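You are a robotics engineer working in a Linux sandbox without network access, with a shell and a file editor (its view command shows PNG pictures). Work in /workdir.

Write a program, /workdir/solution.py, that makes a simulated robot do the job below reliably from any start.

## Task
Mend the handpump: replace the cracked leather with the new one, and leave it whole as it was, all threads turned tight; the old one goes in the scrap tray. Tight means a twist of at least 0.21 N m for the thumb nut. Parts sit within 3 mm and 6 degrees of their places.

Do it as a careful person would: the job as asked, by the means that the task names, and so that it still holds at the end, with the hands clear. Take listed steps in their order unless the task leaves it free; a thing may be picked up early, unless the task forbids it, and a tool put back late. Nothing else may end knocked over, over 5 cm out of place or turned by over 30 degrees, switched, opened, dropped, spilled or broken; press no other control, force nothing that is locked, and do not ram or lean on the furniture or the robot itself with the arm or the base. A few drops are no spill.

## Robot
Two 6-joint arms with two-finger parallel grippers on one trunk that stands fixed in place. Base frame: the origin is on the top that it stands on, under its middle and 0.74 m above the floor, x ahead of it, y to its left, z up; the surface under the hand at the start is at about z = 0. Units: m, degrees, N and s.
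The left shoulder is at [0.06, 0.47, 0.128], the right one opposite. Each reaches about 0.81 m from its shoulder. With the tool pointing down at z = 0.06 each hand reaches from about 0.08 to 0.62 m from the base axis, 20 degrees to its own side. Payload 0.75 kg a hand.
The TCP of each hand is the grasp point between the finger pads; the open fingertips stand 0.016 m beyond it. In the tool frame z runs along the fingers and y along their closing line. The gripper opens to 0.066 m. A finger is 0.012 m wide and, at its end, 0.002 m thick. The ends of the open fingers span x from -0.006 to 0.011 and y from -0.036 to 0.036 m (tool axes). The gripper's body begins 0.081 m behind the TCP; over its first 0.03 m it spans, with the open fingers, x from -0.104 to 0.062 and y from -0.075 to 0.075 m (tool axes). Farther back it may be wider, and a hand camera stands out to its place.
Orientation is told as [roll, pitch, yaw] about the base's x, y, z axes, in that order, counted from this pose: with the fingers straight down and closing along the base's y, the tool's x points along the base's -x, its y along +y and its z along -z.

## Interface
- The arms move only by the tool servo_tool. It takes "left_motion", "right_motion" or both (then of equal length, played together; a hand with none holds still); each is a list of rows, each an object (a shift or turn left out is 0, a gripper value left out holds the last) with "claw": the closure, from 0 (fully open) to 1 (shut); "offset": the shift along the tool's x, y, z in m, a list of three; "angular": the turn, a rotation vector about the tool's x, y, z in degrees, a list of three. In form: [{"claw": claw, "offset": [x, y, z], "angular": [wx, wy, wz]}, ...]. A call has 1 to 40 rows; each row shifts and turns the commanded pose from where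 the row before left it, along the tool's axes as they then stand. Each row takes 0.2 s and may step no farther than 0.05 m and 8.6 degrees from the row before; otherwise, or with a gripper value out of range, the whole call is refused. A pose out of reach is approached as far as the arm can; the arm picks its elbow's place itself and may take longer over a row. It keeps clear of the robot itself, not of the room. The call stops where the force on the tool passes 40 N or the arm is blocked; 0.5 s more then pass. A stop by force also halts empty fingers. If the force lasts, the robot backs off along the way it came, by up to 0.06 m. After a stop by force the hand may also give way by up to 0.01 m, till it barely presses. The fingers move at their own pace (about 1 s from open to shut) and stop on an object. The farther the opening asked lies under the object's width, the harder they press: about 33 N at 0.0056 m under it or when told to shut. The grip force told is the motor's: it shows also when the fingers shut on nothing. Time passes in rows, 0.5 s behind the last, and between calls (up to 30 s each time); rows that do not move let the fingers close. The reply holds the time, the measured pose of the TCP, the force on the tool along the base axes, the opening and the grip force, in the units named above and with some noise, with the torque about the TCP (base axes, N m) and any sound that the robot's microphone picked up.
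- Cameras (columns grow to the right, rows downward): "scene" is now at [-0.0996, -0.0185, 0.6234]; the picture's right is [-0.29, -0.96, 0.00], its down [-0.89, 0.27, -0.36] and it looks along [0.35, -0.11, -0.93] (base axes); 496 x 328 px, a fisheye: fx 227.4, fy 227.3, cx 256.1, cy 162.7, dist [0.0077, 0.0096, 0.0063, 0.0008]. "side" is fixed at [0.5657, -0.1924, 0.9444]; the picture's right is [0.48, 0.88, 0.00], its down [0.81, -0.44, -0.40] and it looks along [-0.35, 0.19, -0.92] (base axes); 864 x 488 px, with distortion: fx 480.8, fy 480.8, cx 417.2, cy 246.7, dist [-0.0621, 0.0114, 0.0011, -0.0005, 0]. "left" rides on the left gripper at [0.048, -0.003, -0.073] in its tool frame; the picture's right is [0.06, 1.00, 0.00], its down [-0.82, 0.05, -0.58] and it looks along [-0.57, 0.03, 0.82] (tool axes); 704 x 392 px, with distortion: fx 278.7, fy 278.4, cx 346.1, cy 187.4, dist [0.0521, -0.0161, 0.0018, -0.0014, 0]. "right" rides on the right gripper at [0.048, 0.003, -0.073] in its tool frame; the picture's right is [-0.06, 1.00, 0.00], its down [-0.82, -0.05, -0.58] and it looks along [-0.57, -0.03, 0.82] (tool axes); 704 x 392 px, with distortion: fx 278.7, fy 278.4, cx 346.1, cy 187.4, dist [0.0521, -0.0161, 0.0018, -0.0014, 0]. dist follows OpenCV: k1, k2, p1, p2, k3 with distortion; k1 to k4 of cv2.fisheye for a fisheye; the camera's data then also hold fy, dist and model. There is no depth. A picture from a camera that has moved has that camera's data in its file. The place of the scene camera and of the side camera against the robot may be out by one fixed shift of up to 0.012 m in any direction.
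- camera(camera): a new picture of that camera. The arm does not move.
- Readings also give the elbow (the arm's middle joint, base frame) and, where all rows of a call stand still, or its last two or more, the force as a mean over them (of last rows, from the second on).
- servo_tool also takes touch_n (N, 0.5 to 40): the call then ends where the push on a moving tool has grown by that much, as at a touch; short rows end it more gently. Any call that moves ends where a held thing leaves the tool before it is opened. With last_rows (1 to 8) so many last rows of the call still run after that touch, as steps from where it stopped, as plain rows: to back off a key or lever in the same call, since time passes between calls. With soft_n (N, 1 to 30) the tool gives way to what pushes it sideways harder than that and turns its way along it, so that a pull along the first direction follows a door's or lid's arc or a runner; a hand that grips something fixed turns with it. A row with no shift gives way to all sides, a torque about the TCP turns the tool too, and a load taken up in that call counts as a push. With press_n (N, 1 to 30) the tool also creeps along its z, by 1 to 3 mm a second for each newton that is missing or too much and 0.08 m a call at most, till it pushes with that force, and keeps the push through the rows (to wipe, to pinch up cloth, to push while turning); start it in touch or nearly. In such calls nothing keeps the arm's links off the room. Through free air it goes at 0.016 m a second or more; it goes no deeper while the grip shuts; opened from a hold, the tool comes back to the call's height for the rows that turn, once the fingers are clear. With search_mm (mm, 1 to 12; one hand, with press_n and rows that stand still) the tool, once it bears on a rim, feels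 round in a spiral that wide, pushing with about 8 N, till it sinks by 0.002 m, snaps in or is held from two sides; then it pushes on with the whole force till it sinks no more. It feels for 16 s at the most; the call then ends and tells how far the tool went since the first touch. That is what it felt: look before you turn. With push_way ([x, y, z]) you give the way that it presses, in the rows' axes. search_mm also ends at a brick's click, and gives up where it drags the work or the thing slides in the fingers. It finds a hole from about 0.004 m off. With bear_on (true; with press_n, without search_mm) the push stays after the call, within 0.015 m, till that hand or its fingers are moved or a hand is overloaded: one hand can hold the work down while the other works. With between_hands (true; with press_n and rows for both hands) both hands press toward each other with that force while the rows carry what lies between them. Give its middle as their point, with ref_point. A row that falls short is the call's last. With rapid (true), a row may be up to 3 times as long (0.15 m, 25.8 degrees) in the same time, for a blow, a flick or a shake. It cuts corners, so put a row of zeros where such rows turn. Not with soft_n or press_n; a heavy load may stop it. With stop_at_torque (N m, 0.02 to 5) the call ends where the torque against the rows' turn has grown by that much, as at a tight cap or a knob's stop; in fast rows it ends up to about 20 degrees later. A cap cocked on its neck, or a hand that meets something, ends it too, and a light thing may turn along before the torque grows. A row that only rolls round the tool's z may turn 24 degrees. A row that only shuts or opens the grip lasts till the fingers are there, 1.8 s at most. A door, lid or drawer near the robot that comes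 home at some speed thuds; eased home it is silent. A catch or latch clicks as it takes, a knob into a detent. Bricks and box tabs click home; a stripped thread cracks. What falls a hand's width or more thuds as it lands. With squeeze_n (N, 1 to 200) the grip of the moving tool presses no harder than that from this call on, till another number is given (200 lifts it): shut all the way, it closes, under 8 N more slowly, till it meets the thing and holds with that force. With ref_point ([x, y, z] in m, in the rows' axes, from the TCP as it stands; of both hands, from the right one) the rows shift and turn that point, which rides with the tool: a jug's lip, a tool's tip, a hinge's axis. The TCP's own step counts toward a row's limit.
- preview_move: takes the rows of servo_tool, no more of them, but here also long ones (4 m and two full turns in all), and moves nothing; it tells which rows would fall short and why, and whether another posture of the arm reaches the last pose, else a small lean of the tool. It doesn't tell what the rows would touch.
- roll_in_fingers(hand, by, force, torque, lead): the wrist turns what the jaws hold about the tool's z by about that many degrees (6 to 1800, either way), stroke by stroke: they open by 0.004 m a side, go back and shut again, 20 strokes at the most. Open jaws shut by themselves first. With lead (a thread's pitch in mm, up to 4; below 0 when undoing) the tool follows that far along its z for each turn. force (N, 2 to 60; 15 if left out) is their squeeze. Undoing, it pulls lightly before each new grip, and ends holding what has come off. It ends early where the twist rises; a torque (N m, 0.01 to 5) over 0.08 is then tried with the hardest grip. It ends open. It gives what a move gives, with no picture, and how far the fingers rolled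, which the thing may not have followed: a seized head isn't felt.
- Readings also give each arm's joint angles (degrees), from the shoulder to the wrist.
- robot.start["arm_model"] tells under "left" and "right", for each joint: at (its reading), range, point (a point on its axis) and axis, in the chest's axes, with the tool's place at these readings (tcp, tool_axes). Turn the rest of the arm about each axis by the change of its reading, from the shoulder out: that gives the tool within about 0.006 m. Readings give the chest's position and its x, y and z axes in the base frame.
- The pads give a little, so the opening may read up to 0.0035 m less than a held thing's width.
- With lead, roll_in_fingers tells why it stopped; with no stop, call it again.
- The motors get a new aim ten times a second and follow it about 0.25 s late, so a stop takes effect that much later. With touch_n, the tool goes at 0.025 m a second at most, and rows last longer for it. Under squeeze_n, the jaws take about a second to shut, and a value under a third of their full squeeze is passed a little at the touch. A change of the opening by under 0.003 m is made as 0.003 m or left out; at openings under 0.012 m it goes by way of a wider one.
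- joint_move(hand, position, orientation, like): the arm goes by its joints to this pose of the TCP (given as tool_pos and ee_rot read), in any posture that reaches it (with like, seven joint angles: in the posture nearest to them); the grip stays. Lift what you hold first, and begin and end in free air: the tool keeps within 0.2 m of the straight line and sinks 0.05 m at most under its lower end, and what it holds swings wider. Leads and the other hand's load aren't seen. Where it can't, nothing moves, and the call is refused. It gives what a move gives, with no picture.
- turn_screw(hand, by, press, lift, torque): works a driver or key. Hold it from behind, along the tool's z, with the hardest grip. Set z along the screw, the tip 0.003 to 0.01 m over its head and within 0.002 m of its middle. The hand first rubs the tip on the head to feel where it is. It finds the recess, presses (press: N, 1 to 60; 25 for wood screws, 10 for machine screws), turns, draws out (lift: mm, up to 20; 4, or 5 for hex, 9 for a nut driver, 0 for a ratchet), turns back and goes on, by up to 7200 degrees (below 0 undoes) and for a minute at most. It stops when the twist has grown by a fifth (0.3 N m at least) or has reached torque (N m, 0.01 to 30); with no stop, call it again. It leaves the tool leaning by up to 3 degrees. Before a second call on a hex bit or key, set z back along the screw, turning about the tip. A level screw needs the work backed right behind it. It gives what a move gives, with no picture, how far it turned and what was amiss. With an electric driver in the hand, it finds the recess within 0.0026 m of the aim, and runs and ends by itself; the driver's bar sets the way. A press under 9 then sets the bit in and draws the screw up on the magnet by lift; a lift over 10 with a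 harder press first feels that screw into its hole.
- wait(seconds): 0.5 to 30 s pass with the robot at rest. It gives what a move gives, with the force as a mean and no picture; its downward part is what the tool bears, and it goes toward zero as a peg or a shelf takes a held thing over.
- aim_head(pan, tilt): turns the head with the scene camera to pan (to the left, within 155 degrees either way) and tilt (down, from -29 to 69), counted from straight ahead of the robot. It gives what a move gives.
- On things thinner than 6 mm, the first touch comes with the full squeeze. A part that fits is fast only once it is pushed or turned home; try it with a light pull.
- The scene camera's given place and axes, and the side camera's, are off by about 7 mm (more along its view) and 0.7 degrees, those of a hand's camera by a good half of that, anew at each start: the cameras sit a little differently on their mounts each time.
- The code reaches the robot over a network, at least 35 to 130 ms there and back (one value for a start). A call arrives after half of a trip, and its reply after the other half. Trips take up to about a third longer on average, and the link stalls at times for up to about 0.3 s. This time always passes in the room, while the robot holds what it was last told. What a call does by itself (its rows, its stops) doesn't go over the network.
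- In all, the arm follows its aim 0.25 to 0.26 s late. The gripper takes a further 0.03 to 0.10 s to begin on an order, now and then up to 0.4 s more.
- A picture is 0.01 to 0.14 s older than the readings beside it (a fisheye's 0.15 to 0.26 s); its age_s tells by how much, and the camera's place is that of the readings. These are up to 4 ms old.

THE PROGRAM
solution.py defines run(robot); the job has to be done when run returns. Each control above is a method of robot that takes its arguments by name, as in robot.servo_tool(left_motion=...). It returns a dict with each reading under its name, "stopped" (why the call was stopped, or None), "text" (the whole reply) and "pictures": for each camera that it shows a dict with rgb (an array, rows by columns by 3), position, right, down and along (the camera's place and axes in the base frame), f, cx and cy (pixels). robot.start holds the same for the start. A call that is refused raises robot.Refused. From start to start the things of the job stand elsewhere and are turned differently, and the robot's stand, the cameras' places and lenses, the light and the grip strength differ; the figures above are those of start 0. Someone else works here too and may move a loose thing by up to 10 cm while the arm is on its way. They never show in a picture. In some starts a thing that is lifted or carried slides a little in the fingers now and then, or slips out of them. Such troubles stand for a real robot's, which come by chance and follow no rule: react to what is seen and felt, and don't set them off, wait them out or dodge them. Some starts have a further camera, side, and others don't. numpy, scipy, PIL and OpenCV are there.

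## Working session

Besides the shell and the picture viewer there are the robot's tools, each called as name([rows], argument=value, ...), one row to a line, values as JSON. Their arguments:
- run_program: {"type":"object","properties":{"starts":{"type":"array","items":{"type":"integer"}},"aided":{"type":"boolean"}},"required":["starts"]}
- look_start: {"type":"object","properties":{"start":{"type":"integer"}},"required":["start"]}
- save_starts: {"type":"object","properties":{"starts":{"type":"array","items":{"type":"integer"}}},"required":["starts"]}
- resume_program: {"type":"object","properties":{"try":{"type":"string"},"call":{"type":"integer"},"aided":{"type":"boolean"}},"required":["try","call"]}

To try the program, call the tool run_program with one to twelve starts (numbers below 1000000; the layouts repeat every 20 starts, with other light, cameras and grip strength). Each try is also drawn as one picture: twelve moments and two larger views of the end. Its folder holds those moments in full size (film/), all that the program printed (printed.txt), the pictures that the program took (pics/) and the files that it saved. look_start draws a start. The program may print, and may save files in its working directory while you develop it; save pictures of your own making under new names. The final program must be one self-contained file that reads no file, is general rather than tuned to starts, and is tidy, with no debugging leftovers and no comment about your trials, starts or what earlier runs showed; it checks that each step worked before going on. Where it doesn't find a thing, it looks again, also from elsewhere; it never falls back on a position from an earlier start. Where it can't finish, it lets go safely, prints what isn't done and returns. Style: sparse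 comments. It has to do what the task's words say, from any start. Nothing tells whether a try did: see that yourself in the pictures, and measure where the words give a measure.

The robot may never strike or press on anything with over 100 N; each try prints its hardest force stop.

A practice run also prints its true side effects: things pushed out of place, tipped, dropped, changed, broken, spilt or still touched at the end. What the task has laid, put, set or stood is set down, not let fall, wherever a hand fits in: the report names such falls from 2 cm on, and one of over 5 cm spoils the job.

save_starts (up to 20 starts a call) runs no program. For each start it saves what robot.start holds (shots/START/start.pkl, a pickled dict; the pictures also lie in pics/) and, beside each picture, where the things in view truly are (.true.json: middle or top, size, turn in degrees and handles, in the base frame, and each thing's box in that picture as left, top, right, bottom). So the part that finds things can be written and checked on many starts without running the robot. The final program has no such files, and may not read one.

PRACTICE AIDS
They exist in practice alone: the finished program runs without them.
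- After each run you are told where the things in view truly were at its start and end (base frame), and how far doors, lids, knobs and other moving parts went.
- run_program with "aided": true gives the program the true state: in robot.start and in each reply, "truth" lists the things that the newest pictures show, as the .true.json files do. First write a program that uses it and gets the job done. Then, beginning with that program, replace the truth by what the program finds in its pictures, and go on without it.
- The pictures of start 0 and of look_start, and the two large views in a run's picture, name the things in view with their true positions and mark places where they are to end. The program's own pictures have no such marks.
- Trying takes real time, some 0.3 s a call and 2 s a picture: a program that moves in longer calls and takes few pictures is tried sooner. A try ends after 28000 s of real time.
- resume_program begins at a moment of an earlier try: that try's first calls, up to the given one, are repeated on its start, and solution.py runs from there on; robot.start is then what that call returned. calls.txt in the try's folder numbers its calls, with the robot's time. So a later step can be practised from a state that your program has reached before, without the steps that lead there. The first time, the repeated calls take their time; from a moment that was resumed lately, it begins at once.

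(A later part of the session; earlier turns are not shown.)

View /workdir/tmp/b.png

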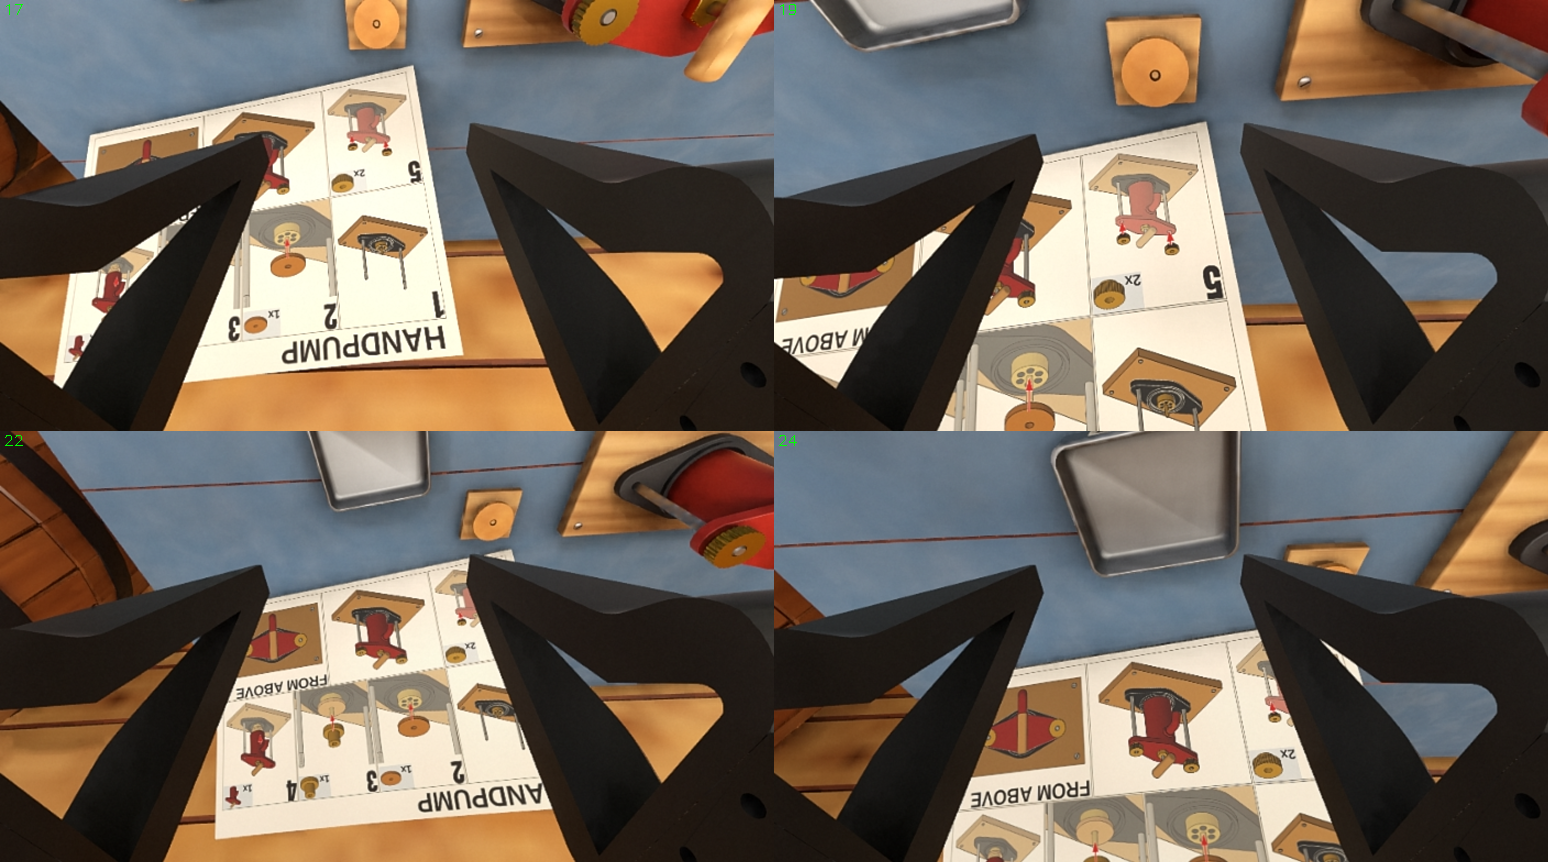

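```bash
cd /workdir && ls . src dev && wc -l src/* && cat src/a_base.py src/b_vis.py
```

```text
.:
dev
pics
runs
shots
solution.py
src
start0
tmp

dev:
a_old.py
ba0.py
c1.py
c10.py
c2.py
c3.py
c4.py
c5.py
c6.py
c7.py
c8.py
c9.py
calib.py
common.py
dbg.py
draw.py
e1.py
e2.py
e3.py
e4.py
e5.py
e6.py
e7.py
kin.py
lib.py
mk.sh
mont.py
pics.py
vis0.py
x0.py

src:
a_base.py
b_vis.py
b_world.py
c_kin.py
d_rig.py
   83 src/a_base.py
  269 src/b_vis.py
   57 src/b_world.py
   62 src/c_kin.py
  216 src/d_rig.py
  687 total
"""Mends the handpump: strips it, changes the leather and builds it up again.

The arms are soft and their readings are off, so every grip and every fit is steered by the hand's
camera: a solid model of the pump and its parts is fitted to the edges in the picture.
"""
import copy
import itertools

import cv2
import numpy as np
from scipy.spatial import ConvexHull
from scipy.spatial.transform import Rotation

X, Y, Z = np.eye(3)
DOWN = np.diag([-1.0, 1.0, -1.0])
HANDS = ('left', 'right')


class Trouble(Exception):
    """A step that could not be done."""


# ---------------------------------------------------------------- poses (4 x 4, metres, degrees)

def rot(vector):
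    return Rotation.from_rotvec(np.radians(vector)).as_matrix()


def rotvec(matrix):
    return np.degrees(Rotation.from_matrix(matrix[:3, :3]).as_rotvec())


def pose(place=(0, 0, 0), turn=np.eye(3)):
    out = np.eye(4)
    out[:3, :3], out[:3, 3] = turn[:3, :3], place
    return out


def inv(frame):
    return pose(-frame[:3, :3].T @ frame[:3, 3], frame[:3, :3].T)


def apply(frame, points):
    return np.asarray(points, float) @ frame[:3, :3].T + frame[:3, 3]


def shifted(frame, shift):
    return pose(frame[:3, 3] + shift, frame)


def nudged(frame, step):
    """The frame shifted by step[:3] and turned about its own origin by step[3:], in the outer axes."""
    return pose(frame[:3, 3] + step[:3], rot(step[3:]) @ frame[:3, :3])


def gap(goal, frame):
    return np.r_[goal[:3, 3] - frame[:3, 3], rotvec(goal[:3, :3] @ frame[:3, :3].T)]


def norm(vector):
    return float(np.linalg.norm(vector))


def unit(vectors):
    return vectors / np.maximum(np.linalg.norm(vectors, axis=-1, keepdims=True), 1e-12)


def tilt(frame):
    return float(np.degrees(np.arccos(min(1.0, abs(frame[2, 2])))))


def heading(vector):
    return float(np.degrees(np.arctan2(vector[1], vector[0])))


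def wrap(angle):
    return (angle + 180) % 360 - 180


def spread(shift, turn):
    """Covariance of a pose from deviations in mm and degrees, each one number or three."""
    return np.diag(np.r_[np.ones(3) * shift / 1000, np.ones(3) * turn] ** 2)


# ---------------------------------------------------------------- solids

COLOURS = {'table': (100, 130, 165), 'wood': (210, 160, 100), 'red': (160, 45, 38), 'iron': (58, 56, 56),
           'brass': (175, 130, 40), 'knurl': (95, 62, 22), 'steel': (105, 100, 98), 'leather': (210, 140, 70),
           'cracked': (80, 52, 35), 'tin': (150, 152, 158), 'finger': (35, 35, 36), 'bore': (50, 35, 20)}


class Solid:
    """A convex outline drawn out along z, to `top` if it tapers. `edges` names those to fit: top, bottom, sides."""

    def __init__(self, outline, z0, z1, colour, edges='tbs', frame=np.eye(4), side=None, top=None):
        count = len(outline)
        self.edges = edges
        self.low = apply(frame, np.c_[outline, np.full(count, z0)])
        self.high = apply(frame, np.c_[outline if top is None else top, np.full(count, z1)])
        self.colours = np.array([COLOURS[side or colour], COLOURS[colour]], float)
        self.along = np.roll(self.low, -1, 0) - self.low
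        self.normals = np.vstack([unit(np.cross(self.along, self.high - self.low)), -frame[:3, 2], frame[:3, 2]])
        self.offsets = (self.normals * np.vstack([self.low, self.low[0], self.high[0]])).sum(1)

    def hit(self, eye, rays):
        """Distance along each ray to the solid (inf for a miss), and whether it meets an end face."""
        speed = rays @ self.normals.T
        reach = (self.offsets - self.normals @ eye) / np.where(np.abs(speed) < 1e-9, 1e-9, speed)
        enter = np.where(speed < 0, reach, -np.inf)
        near, far = enter.max(1), np.where(speed >= 0, reach, np.inf).min(1)
        return np.where((near <= far) & (near > 0), near, np.inf), enter.argmax(1) >= len(self.low)

    def at(self, index, height):
        corner = np.floor(index).astype(int)
        part, height = (index - corner)[:, None], height[:, None]
        first, second = (self.low[k] * (1 - height) + self.high[k] * height for k in (corner, (corner + 1) % len(self.low)))
        return first * (1 - part) + second * part

    def samples(self, eye, pitch):
        """Places (outline index, height) and directions of points on the edges that may show from eye."""
        facing = self.normals @ eye > self.offsets
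        front = facing[:-2]
        pitch *= norm(eye - (self.low + self.high).mean(0) / 2)
        found = [np.zeros((0, 5))]
        for height, name, ring in ((1, 't', self.high), (0, 'b', self.low)):
            if name in self.edges:
                run = np.r_[0, np.cumsum(np.linalg.norm(np.roll(ring, -1, 0) - ring, axis=1))]
                count = int(np.clip(run[-1] / pitch, 10, 160))
                index = np.interp((np.arange(count) + 0.5) / count * run[-1], run, np.arange(len(run)))
                index = index[front[index.astype(int)] | facing[height - 2]]
                found.append(np.c_[index, index * 0 + height, unit(self.along[index.astype(int)])])
        if 's' in self.edges:
            for corner in np.flatnonzero(front != np.roll(front, 1)):
                way = self.high[corner] - self.low[corner]
                count = min(int(norm(way) / pitch), 40)
                heights = (np.arange(count) + 0.5) / max(count, 1)
                found.append(np.c_[np.full(count, corner), heights, np.tile(unit(way), (count, 1))])
        found = np.vstack(found)
        return found[:, 0], found[:, 1], found[:, 2:]


def circle(radius, x=0.0, y=0.0, count=36):
    angle = np.arange(count) * 2 * np.pi / count
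    radius /= np.sqrt(np.cos(np.pi / count))
    return np.c_[x + radius * np.cos(angle), y + radius * np.sin(angle)]


def box(x0, x1, y0, y1):
    return [(x0, y0), (x1, y0), (x1, y1), (x0, y1)]


# ---------------------------------------------------------------- pictures

class Picture:
    def __init__(self, shot):
        axes = np.array([shot['right'], shot['down'], shot['along']], float).T
        self.told = pose(shot['position'], Rotation.from_matrix(axes).as_matrix())
        self.rgb = np.asarray(shot['rgb'])[..., :3]
        self.focal = np.array([shot['f'], shot.get('fy', shot['f'])])
        self.centre = np.array([shot['cx'], shot['cy']])
        self.dist = np.r_[np.asarray(shot.get('dist', []), float), np.zeros(5)][:5]
        self.fisheye = shot.get('model') == 'fisheye'
        self.size = np.array(self.rgb.shape[1::-1])
        smooth = cv2.GaussianBlur(self.rgb.astype(np.float32), (0, 0), 0.7)
        self.smooth = smooth * np.float32(125 / np.percentile(smooth.mean(2), 75))

    def bend(self, flat):
        square = (flat ** 2).sum(-1, keepdims=True)
        if self.fisheye:
            angle = np.arctan(np.sqrt(square))
            return unit(flat) * angle * np.polyval([*self.dist[3::-1], 1], angle ** 2)
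        k1, k2, p1, p2, k3 = self.dist
        skew = np.array([p2, p1])
        capped = np.minimum(square, 3.0)
        return flat * (1 + capped * (k1 + capped * (k2 + capped * k3)) + 2 * (flat @ skew)[..., None]) + capped * skew

    def pixels(self, points):
        """Pixels of points given in the camera's frame."""
        return self.bend(points[..., :2] / np.maximum(points[..., 2:], 1e-3)) * self.focal + self.centre

    def rays(self, pixels):
        bent = (np.asarray(pixels, float) - self.centre) / self.focal
        if self.fisheye:
            size = angle = np.linalg.norm(bent, axis=-1, keepdims=True)
            for _ in range(8):
                angle = size / np.polyval([*self.dist[3::-1], 1], angle ** 2)
            return np.concatenate([unit(bent) * np.sin(angle), np.cos(angle)], -1)
        flat = bent
        for _ in range(6):
            flat = flat + bent - self.bend(flat)
        return unit(np.concatenate([flat, np.ones_like(flat[..., :1])], -1))

    def inside(self, pixels, margin=3):
        return ((pixels > margin) & (pixels < self.size - 1 - margin)).all(-1)

    def colour(self, pixels):
        pixels = np.asarray(pixels, np.float32)
        return cv2.remap(self.smooth, pixels[..., 0], pixels[..., 1], cv2.INTER_LINEAR, borderMode=cv2.BORDER_REPLICATE)


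def cast(bodies, rays):
    """Depth, colour and number of the first solid that each ray meets. bodies: (solids, pose in the camera)."""
    depth, which = np.full(len(rays), np.inf), np.full(len(rays), -1)
    colour = np.tile(np.array(COLOURS['table'], float), (len(rays), 1))
    number = 0
    for solids, frame in bodies:
        eye, local = inv(frame)[:3, 3], rays @ frame[:3, :3]
        for solid in solids:
            reach, end = solid.hit(eye, local)
            nearer = reach < depth
            depth[nearer], which[nearer], colour[nearer] = reach[nearer], number, solid.colours[end[nearer].astype(int)]
            number += 1
    return depth, colour, which


class Edges:
    """The points on a body's edges that show in a picture, with the change of colour to expect across each."""

    def __init__(self, picture, solids, frame, others, spacing=4.0):
        eye = inv(frame)[:3, 3]
        rows = [np.zeros((0, 9))]
        for number, solid in enumerate(solids):
            index, height, way = solid.samples(eye, spacing / picture.focal[0])
            rows.append(np.c_[solid.at(index, height), way, index * 0 + number, index, height])
        rows = np.vstack(rows)
        seen = apply(frame, rows[:, :3])
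        keep = picture.inside(picture.pixels(seen)) & (seen[:, 2] > 0.02)
        rows, seen = rows[keep], seen[keep]
        pixels = picture.pixels(seen)
        along = unit(picture.pixels(apply(frame, rows[:, :3] + 1e-4 * rows[:, 3:6])) - pixels)
        normals = along[:, ::-1] * [1, -1]
        rays = picture.rays(np.vstack([pixels - 1.2 * normals, pixels + 1.2 * normals]))
        depth, colour, which = (np.array(np.split(a, 2)) for a in cast([(solids, frame)] + others, rays))
        own = which == rows[:, 6]
        clear = own | (depth > np.linalg.norm(seen, axis=1) - 0.004)
        keep = own.any(0) & clear.all(0)
        self.points, self.normals, self.rows = rows[keep, :3], normals[keep], rows[keep, 6:]
        self.change = (colour[1] - colour[0])[keep]
        self.signed = np.linalg.norm(self.change, axis=1) > 45

    def profiles(self, picture, pixels, reach):
        """Edge strength along each normal, from -reach to reach in half pixels."""
        steps = np.arange(-2 * reach - 1, 2 * reach + 2) / 2
        spots = pixels[:, None] + steps[:, None] * self.normals[:, None]
        side = self.normals[:, None, ::-1] * [1, -1]
        colour = sum(picture.colour(spots + k * side) for k in (-1, 0, 1)) / 3
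        slope = colour[:, 2:] - colour[:, :-2]
        signed = np.maximum((slope * unit(self.change)[:, None]).sum(-1), 0)
        strength = np.where(self.signed[:, None], signed, 0.6 * np.linalg.norm(slope, axis=-1))
        return strength * picture.inside(spots[:, 1:-1], 0)

    def match(self, picture, pixels, reach):
        """Offset to the best edge near each point, and its weight."""
        strength = self.profiles(picture, pixels, reach)
        steps = np.arange(-2 * reach, 2 * reach + 1) / 2
        peaks = (strength[:, 1:-1] >= strength[:, 2:]) & (strength[:, 1:-1] > strength[:, :-2])
        score = peaks * strength[:, 1:-1] * np.exp(-0.5 * (steps[1:-1] / (0.7 * reach)) ** 2)
        best, rows = score.argmax(1) + 1, np.arange(len(pixels))
        before, top, after = (strength[rows, best + k] for k in (-1, 0, 1))
        offset = steps[best] + 0.25 * np.clip((after - before) / np.maximum(2 * top - before - after, 1e-6), -2, 2)
        return offset, (score.max(1) > 0) * np.clip((top - 4) / 12, 0, 1)


class Fit:
    """Fits an unknown pose so that a body's edges fall on the picture's.

    `frame` is the first guess and `cover` the covariance of its error (see nudged). place(frame) gives
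    the body's pose in the camera, others(frame) the other bodies there. `support` is the share of the
    edges that were met, `count` their number.
    """

    def __init__(self, picture, solids, frame, cover, place, others):
        self.picture, self.solids, self.place, self.others = picture, solids, place, others
        self.start, self.root = frame, np.linalg.cholesky(cover)
        self.frame, self.cover, self.support, self.count, self.surprise = frame, cover, 0.0, 0, 0.0
        results = [result for result in map(self.refine, self.guesses()) if result]
        if results:
            _, step, known, self.support, self.count = max(results, key=lambda result: result[0])
            self.frame, self.surprise = self.at(step), norm(step)
            self.cover = self.root @ np.linalg.inv(known) @ self.root.T

    def at(self, step):
        return nudged(self.start, self.root @ step)

    def linear(self, edges, step):
        def pixels(at):
            return self.picture.pixels(apply(self.place(self.at(at)), edges.points))
        now = pixels(step)
        return now, np.stack([(pixels(step + 0.01 * axis) - now) / 0.01 for axis in np.eye(6)], -1)

    def find_edges(self, step, spacing=4.0):
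        return Edges(self.picture, self.solids, self.place(self.at(step)), self.others(self.at(step)), spacing)

    def guesses(self):
        """Likely steps, from a random search that narrows down on ever sharper edge profiles."""
        rng = np.random.default_rng(0)
        edges = self.find_edges(np.zeros(6), 6.0)
        if len(edges.points) < 8:
            return []
        pixels, slope = self.linear(edges, np.zeros(6))
        wide = float(np.median(np.linalg.norm(slope, axis=(1, 2))))
        if wide < 1.5:
            return [np.zeros(6)]
        dx, dy = (cv2.Sobel(self.picture.smooth, cv2.CV_32F, *k, scale=1 / 8) for k in ((1, 0), (0, 1)))
        ways = np.round(np.arctan2(edges.normals[:, 1], edges.normals[:, 0]) / (np.pi / 8)).astype(int) % 8
        both = np.sqrt((dx ** 2 + dy ** 2).sum(-1))
        maps = []
        for way in np.arange(8) * np.pi / 8:
            across = np.linalg.norm(dx * np.float32(np.cos(way)) + dy * np.float32(np.sin(way)), axis=-1)
            maps.append((across / (both + 1e-3)) ** 8 * np.clip((both - 3) / 15, 0, 1))
        steps = rng.normal(size=(3000, 6)) * 1.2
        blur = max(wide / 5, 1.5)
        for _ in range(7):
            soft = np.array([cv2.GaussianBlur(m, (0, 0), blur) - cv2.GaussianBlur(m, (0, 0), 3 * blur) for m in maps]) * blur
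            spots = np.round(pixels + np.einsum('nij,kj->kni', slope, steps, optimize=True)).astype(int)
            u, v = np.clip(spots[..., 0], 0, soft.shape[2] - 1), np.clip(spots[..., 1], 0, soft.shape[1] - 1)
            score = soft[ways, v, u].mean(1) - 0.004 * (steps ** 2).sum(1)
            order = np.argsort(-score)
            best = []
            for k in order[:400]:
                if all(np.abs(spots[k] - spots[j]).mean() > 1.2 * blur for j in best):
                    best.append(k)
                    if len(best) == 12:
                        break
            best = steps[best]
            if blur <= 1.5:
                break
            flat = np.einsum('nij,ni->nj', slope, edges.normals)
            cover = np.linalg.inv(flat.T @ flat / len(flat) / (1.3 * blur) ** 2 + np.eye(6) * 2)
            steps = np.repeat(best, 150, 0) + rng.multivariate_normal(np.zeros(6), cover / 2, 150 * len(best))
            blur = max(blur * 0.6, 1.5)
        return [np.zeros(6)] + list(best[:3])

    def refine(self, step):
        for reach, fresh in ((6, True), (4, False), (3, True), (2, False), (2, False)):
            if fresh:
                edges = self.find_edges(step)
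                if len(edges.points) < 8:
                    return None
            pixels, slope = self.linear(edges, step)
            offset, weight = edges.match(self.picture, pixels, reach)
            slope = np.einsum('nij,ni->nj', slope, edges.normals)
            change = np.zeros(6)
            for _ in range(6):
                robust = weight / (1 + ((offset - slope @ change) / (0.25 * reach)) ** 2) ** 2
                known = (slope.T * robust) @ slope / 1.5 ** 2 + np.eye(6)
                change = np.linalg.solve(known, (slope.T * robust) @ offset / 1.5 ** 2 - step)
            step = step + change
        good = weight * np.exp(-0.5 * ((offset - slope @ change) / 0.7) ** 2)
        support = float(good[edges.signed].mean()) if edges.signed.any() else 0.0
        return good.sum() - 0.3 * len(good) - 0.5 * step @ step, step, known, support, int(good.sum())
```

```bash
cd /workdir && cat src/b_world.py src/c_kin.py src/d_rig.py
```

```text
# ---------------------------------------------------------------- shapes of the things
# The pump's frame: on the table under the valve's pin, x away from the spout, y along the studs.
# Each part's frame is the middle of its underside.

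STUD_Y, STUD_TOP, FLANGE_TOP, BARREL_FOOT = 0.064, 0.158, 0.142, 0.030
NUT_HEIGHT, HANDLE_HEIGHT = 0.016, 0.140
ALONG_X = pose(turn=rot(90 * Y))


def lozenge(middle, end):
    """Outline of a flange: a round middle and a round ear at each stud."""
    bend = np.arcsin((middle - end) / STUD_Y)
    arcs = [(middle, 0, -bend, bend), (end, STUD_Y, bend, np.pi - bend),
            (middle, 0, np.pi - bend, np.pi + bend), (end, -STUD_Y, np.pi + bend, 2 * np.pi - bend)]
    return np.array([(radius * np.cos(a), y + radius * np.sin(a))
                     for radius, y, first, last in arcs for a in np.linspace(first, last, 11 if y else 6)])


def disc(radius, z0, z1, colour, edges='tbs', y=0.0, **more):
    return Solid(circle(radius, y=y, count=36 if radius > 0.006 else 16), z0, z1, colour, edges, **more)


def finger_shape(opening):
    solids = []
    for side in (-1, 1):
        def section(x0, x1, y0, y1):
            return box(x0, x1, *sorted((side * (opening / 2 + y0), side * (opening / 2 + y1))))
        waist = section(-0.0173, 0.0181, 0.0043, 0.0222)
        solids += [Solid(waist, -0.03, 0.0166, 'finger', 'ts', top=section(-0.0013, 0.0087, 0, 0.0018)),
                   Solid(section(-0.03, 0.026, 0.007, 0.03), -0.085, -0.03, 'finger', '', top=waist),
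                   Solid(section(0.01, 0.032, 0.005, 0.028), -0.068, -0.05, 'finger', '')]
    return solids


BASE = [Solid(box(-0.08, 0.06, -0.11, 0.11), 0, 0.0163, 'wood'),
        Solid(lozenge(0.0397, 0.0147), 0.0163, 0.0283, 'iron'),
        disc(0.036, 0.0283, 0.032, 'iron', ''),
        disc(0.0038, 0.0283, STUD_TOP, 'steel', 's', STUD_Y),
        disc(0.0038, 0.0283, STUD_TOP, 'steel', 's', -STUD_Y)]
BARREL = [disc(0.029, 0, 0.1024, 'red', 's'),
          Solid(lozenge(0.0308, 0.0146), 0.1024, 0.1116, 'red'),
          disc(0.011, 0.1116, 0.12, 'brass', ''),
          Solid(box(-0.074, -0.025, -0.009, 0.009), 0.055, 0.09, 'red', '')]
PLUNGER = [Solid(circle(0.0091), -0.032, 0.032, 'wood', 's', ALONG_X), disc(0.003, -0.06, -0.008, 'brass', '')]
NUT = [disc(0.0148, 0.004, NUT_HEIGHT, 'brass', 'ts', side='knurl'), disc(0.01, 0, 0.004, 'knurl', '')]


def moved(solids, frame):
    """The solids as they lie in the frame's outer frame."""
    out = [copy.copy(solid) for solid in solids]
    for solid in out:
        solid.low, solid.high = apply(frame, solid.low), apply(frame, solid.high)
        solid.along, solid.normals = solid.along @ frame[:3, :3].T, solid.normals @ frame[:3, :3].T
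        solid.offsets = solid.offsets + solid.normals @ frame[:3, 3]
    return out


# ---------------------------------------------------------------- the arm's joints

LINKS = np.array([(0, 0, 0), (0, 0, 0), (0.0595, 0, 0.3), (0, 0, 0.2), (0, 0, 0.1), (0, 0, 0.1048), (0, 0, 0.095)])
MASSES = ((1, (0.02, 0, 0.2), 0.8), (2, (0, 0, 0.1), 0.32), (3, (0, 0, 0.05), 0.41), (4, (0, 0, 0.04), 0.11), (5, (-0.015, 0, 0), 0.6))


def spin(axis, angle):
    c, s = np.cos(np.radians(angle)), np.sin(np.radians(angle))
    return np.array([[c, 0, s], [0, 1, 0], [-s, 0, c]] if axis == 'y' else [[c, -s, 0], [s, c, 0], [0, 0, 1]])


class Chain:
    def __init__(self, start, hand):
        model = start['arm_model'][hand]
        self.shoulder = np.add(start['chest position'], model['point'][1])
        self.sense = np.sign(model['axis'][0][2])
        self.limits = np.delete(model['range'], 2, 0).T

    def frames(self, joints):
        """The frames of the six links and of the tool."""
        frame, out = pose(self.shoulder), []
        for link, axis, angle in zip(LINKS, 'zyyzyzz', [*joints, 0]):
            frame = frame @ pose(link, spin(axis, angle * self.sense if axis == 'z' else angle))
            out.append(frame)
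        return out

    def axes(self, frames):
        return np.array([f[:3, 1] if axis == 'y' else f[:3, 2] * self.sense for f, axis in zip(frames, 'zyyzyz')])

    def jacobian(self, frames):
        """How the tool moves for each degree of each joint."""
        axes = self.axes(frames)
        return np.c_[np.radians(np.cross(axes, frames[6][:3, 3] - [f[:3, 3] for f in frames[:6]])), axes].T

    def loads(self, frames):
        """The torque of the arm's weight at each joint."""
        places = np.array([apply(frames[link], place) for link, place, _ in MASSES])
        forces = np.array([-9.81 * mass * Z for _, _, mass in MASSES])
        return np.array([np.cross(places[max(k - 1, 0):] - frames[k][:3, 3], forces[max(k - 1, 0):]).sum(0) @ axis
                         for k, axis in enumerate(self.axes(frames))])

    def solve(self, tool, near):
        """The joint angles for a tool pose that lie nearest to `near`, or None out of reach."""
        wrist = apply(tool, [0, 0, -LINKS[5:, 2].sum()]) - self.shoulder
        upper, fore, length = norm(LINKS[2]), LINKS[3:5, 2].sum(), norm(wrist)
        if not 0.1 < length < upper + fore - 1e-5:
            return None
        crank = np.degrees(np.arctan2(LINKS[2, 0], LINKS[2, 2]))
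        bend = np.degrees(np.arccos((length ** 2 - upper ** 2 - fore ** 2) / (2 * upper * fore)))
        rise = np.degrees(np.arccos((length ** 2 + upper ** 2 - fore ** 2) / (2 * upper * length)))
        swing, lift = heading(wrist), np.degrees(np.arccos(wrist[2] / length)) - rise - crank
        rest = (spin('z', swing) @ spin('y', lift + bend + crank)).T @ tool[:3, :3]
        roll, pitch, twist = heading(rest[:2, 2]), np.degrees(np.arccos(np.clip(rest[2, 2], -1, 1))), heading(rest[2, :2] * [-1, 1])
        options = [np.array([swing * self.sense, lift, bend + crank, (roll + flip) * self.sense, pitch * sign, (twist + flip) * self.sense])
                   for flip, sign in ((0, 1), (180, -1))]
        return min((near + wrap(option - near) for option in options), key=lambda joints: np.abs(joints - near)[3:5].sum())

    def room(self, joints):
        """Degrees left to the nearest end of a joint or to the stretched elbow."""
        return min((joints - self.limits[0]).min(), (self.limits[1] - joints).min(), joints[2] - 14)


# ---------------------------------------------------------------- the robot, and where its hands truly are

FULL_OPENING = 0.066
DRAG = np.array([0.14, 0.88, 0.3, 0.12, 0.12, 0.12])  # how far a joint that has slid trails its aim
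JUMP = np.array([0.12, 0.24, 0.18, 0.3, 0.3, 0.3])  # the least that a sticking joint moves
LEVERS = np.array([8.0, 8.0, 6.0, 3.5, 3.5, 0.8])
ARM_DOUBT = np.r_[1.2, 1.0, 1.0, 2.5, 2.5, 2.5, 0.003, 0.003, 0.004, 0.3, 0.3, 0.3, 0.1, 0.1, [0.001] * 3, [0.15] * 3]
OFFSETS, MOUNT, SAG, REST = slice(0, 6), slice(6, 12), slice(12, 14), slice(14, 20)


class Rig:
    """Keeps a Kalman filter over the pump's place and each arm's errors, fed by the fits of the pictures.

    An arm's errors: an offset of each joint, the camera's seat on the hand, the sag of shoulder and
    elbow under load, and a rest that holds only near the present pose.
    """

    def __init__(self, robot):
        self.robot = robot
        self.state = np.zeros(3 + 2 * len(ARM_DOUBT))
        self.cover = np.diag(np.r_[0.01, 0.01, 2.0, ARM_DOUBT, ARM_DOUBT] ** 2)
        self.reply = robot.start
        self.arms = {hand: Arm(self, hand, 3 + k * len(ARM_DOUBT)) for k, hand in enumerate(HANDS)}
        for arm in self.arms.values():
            arm.errors[SAG] = 0.03, 0.2

    def call(self, name, **arguments):
        reply = getattr(self.robot, name)(**arguments)
        if 'left_tool_pos' in reply:
            self.reply = reply
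            for arm in self.arms.values():
                arm.read(arm.told(reply))
        return reply

    def picture(self, camera):
        return Picture(self.call('camera', camera=camera)['pictures'][camera])

    def pump(self):
        return pose((*self.state[:2], 0), spin('z', self.state[2]))

    def learn(self, predict, fit_with, accept):
        """Fits the pose that predict() gives from the state, and takes the result in if it is accepted."""
        frame, slope = predict(), np.zeros((6, len(self.state)))
        for k, step in enumerate(0.01 * np.r_[0.01, 0.01, 1.0, ARM_DOUBT, ARM_DOUBT]):
            self.state[k] += step
            slope[:, k] = gap(predict(), frame) / step
            self.state[k] -= step
        cover = slope @ self.cover @ slope.T
        fit = fit_with(frame, cover)
        if not accept(fit):
            return None
        gain = self.cover @ slope.T @ np.linalg.inv(cover)
        self.state += gain @ gap(fit.frame, frame)
        self.cover -= gain @ (cover - fit.cover) @ gain.T
        self.cover = (self.cover + self.cover.T) / 2
        return fit


class Arm:
    def __init__(self, rig, hand, first):
        self.rig, self.hand, self.chain = rig, hand, Chain(rig.reply, hand)
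        self.span = slice(first, first + len(ARM_DOUBT))
        self.joints = np.delete(rig.reply[hand + '_joint angles'], 2)
        self.aim, self.lead = self.joints.copy(), np.zeros(6)
        self.seat, self.claw, self.payload = None, 0.0, 0.0
        self.read(self.told(rig.reply))
        self.seen_at = self.joints

    @property
    def errors(self):
        return self.rig.state[self.span]

    @property
    def opening(self):
        return self.rig.reply[self.hand + '_grip_width']

    def told(self, reply):
        turn = Rotation.from_euler('xyz', reply[self.hand + '_ee_rot'], degrees=True).as_matrix()
        return pose(reply[self.hand + '_tool_pos'], turn @ DOWN)

    def read(self, tool):
        near = np.delete(self.rig.reply[self.hand + '_joint angles'], 2)
        joints = self.chain.solve(tool, near)
        joints = near if joints is None else joints
        self.joints = joints
        frames = self.chain.frames(joints)
        self.load = (self.chain.loads(frames) - self.payload * np.degrees(self.chain.jacobian(frames)[2]))[1:3]

    def bend(self):
        return self.errors[OFFSETS] + np.r_[0, self.errors[SAG] * self.load, 0, 0, 0]

    def tool(self):
        return nudged(self.chain.frames(self.joints + self.bend())[6], self.errors[REST])

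    def mount(self):
        return nudged(self.seat, self.errors[MOUNT])

    def camera(self):
        return self.tool() @ self.mount()

    def joints_for(self, tool, near=None):
        """The readings at which the tool truly is at that pose, or None."""
        bend = self.bend()
        joints = self.chain.solve(nudged(tool, -self.errors[REST]), (self.joints if near is None else near) + bend)
        return None if joints is None else joints - bend

    def forget(self, share=None, more=0.0):
        """Lets the local rest of the error fade by how far the arm went since its last picture."""
        if share is None:
            share = np.exp(-(0.02 + norm((self.joints - self.seen_at) * LEVERS) / 80))
        rest = np.arange(self.span.start, self.span.stop)[REST]
        self.rig.state[rest] *= share
        self.rig.cover[rest] *= share
        self.rig.cover[:, rest] *= share
        self.rig.cover[rest, rest] += (1 - share ** 2 + more ** 2) * ARM_DOUBT[REST] ** 2
        self.seen_at = self.joints

    def picture(self):
        picture = self.rig.picture(self.hand)
        if self.seat is None:
            self.seat = inv(self.told(self.rig.reply)) @ picture.told
        self.read(picture.told @ inv(self.seat))
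        self.forget()
        return picture

    def fingers(self):
        """The fingers as a body in the camera."""
        return finger_shape(self.opening), inv(self.mount())

    def send(self, aims, rest=0, **options):
        """Commands a chain of joint aims, one row each, then some still rows. Tells what stopped it, if anything."""
        tools = [self.chain.frames(joints)[6] for joints in [self.aim] + aims]
        steps = [inv(a) @ b for a, b in zip(tools, tools[1:])] + [np.eye(4)] * rest
        rows = [{'offset': step[:3, 3].tolist(), 'angular': rotvec(step).tolist()} for step in steps]
        self.aim = aims[-1]
        for first in range(0, len(rows), 40):
            reply = self.rig.call('servo_tool', **{self.hand + '_motion': rows[first:first + 40]}, **options)
            if reply['stopped'] or 'out of reach' in reply['text']:
                self.restart()
                return reply['stopped'] or 'out of reach'
        return None

    def restart(self):
        """After a move whose last aim is not known."""
        self.aim, self.lead = self.joints.copy(), np.zeros(6)

    def line(self, goal, pace=0.025, start=None, near=None):
        """Joint readings along the straight way to a pose, or None where the arm can't follow it."""
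        start = self.tool() if start is None else start
        way, joints, out = gap(goal, start), self.joints if near is None else near, []
        count = int(np.ceil(max(norm(way[:3]) / pace, norm(way[3:]) / 7, 1)))
        for k in range(count):
            joints = self.joints_for(nudged(start, way * (k + 1) / count), joints)
            if joints is None:
                return None
            out.append(joints)
        return out

    def follow(self, path, rest=1, free=True, **options):
        """Goes along joint readings, aiming each joint ahead by its sag and friction.

        In free air the lag that is left at the end tells the sag.
        """
        aims, joints, start, way = [], self.joints, self.joints, np.zeros(6)
        for point in path:
            going = np.abs(point - joints) > 0.3 * JUMP
            way, joints = np.where(going, np.sign(point - joints), way), np.where(going, point, joints)
            aims.append(joints + self.lead + way * DRAG)
        if len(path) == 1:
            aims[0] += way * np.maximum(0.3 * JUMP - way * (aims[0] - self.aim), 0)
        stop = self.send(aims, rest, **options)
        if free and not stop:
            lag = self.aim - self.joints
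            slid = (way != 0) & (np.abs(self.joints - start) > 0.5 * JUMP)
            self.lead = np.where(slid, lag - way * DRAG, np.clip(self.lead, lag - DRAG - JUMP, lag + DRAG + JUMP))
        return stop

    def move(self, goal, pace=0.025, rest=1, **options):
        path = self.line(goal, pace)
        if path is None:
            return 'out of reach'
        return self.follow(path, rest, **options)

    def settle(self, goal, side=0.6, height=1.5, turn=0.8, point=(0, 0, 0), tries=12):
        """Brings a point of the tool to where it is at the goal pose, within so many mm and degrees.

        Each try moves those joints whose jumps are likely to leave the least error.
        """
        scale = 1 / np.array([side / 1000, side / 1000, height / 1000, turn, turn, turn])
        for attempt in range(tries + 1):
            miss = gap(goal @ pose(point), self.tool() @ pose(point)) * scale
            if max(norm(miss[:2]), abs(miss[2]), norm(miss[3:])) < 1 + 0.05 * attempt:
                return True
            frames = self.chain.frames(self.joints + self.bend())
            slope = self.chain.jacobian(frames[:6] + [frames[6] @ pose(point)]) * scale[:, None]
            options = []
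            for chosen in np.array(list(itertools.product((0, 1), repeat=6)))[1:]:
                move = np.linalg.lstsq(slope * chosen, miss, rcond=1e-4)[0]
                move = chosen * np.sign(move) * np.maximum(np.abs(move), JUMP)
                options.append((norm(miss - slope @ move) ** 2 + norm(slope * chosen * 0.4 * JUMP) ** 2, move))
            move = min(options, key=lambda option: option[0])[1]
            count = int(np.abs(move * LEVERS).max() / 10) + 1
            if attempt == tries or self.follow([self.joints + move * (k + 1) / count for k in range(count)]):
                return False

    def twist(self, angle, pace=20, **options):
        """Turns the last joint alone, to that reading."""
        way = np.eye(6)[5] * (angle - self.aim[5])
        count = int(abs(way[5]) / pace) + 1
        return self.send([self.aim + way * (k + 1) / count for k in range(count)], **options)

    def open(self, width, **options):
        self.claw = float(np.clip(1 - width / FULL_OPENING, 0, 1))
        return self.rig.call('servo_tool', **{self.hand + '_motion': [{'claw': self.claw}]}, **options)
```

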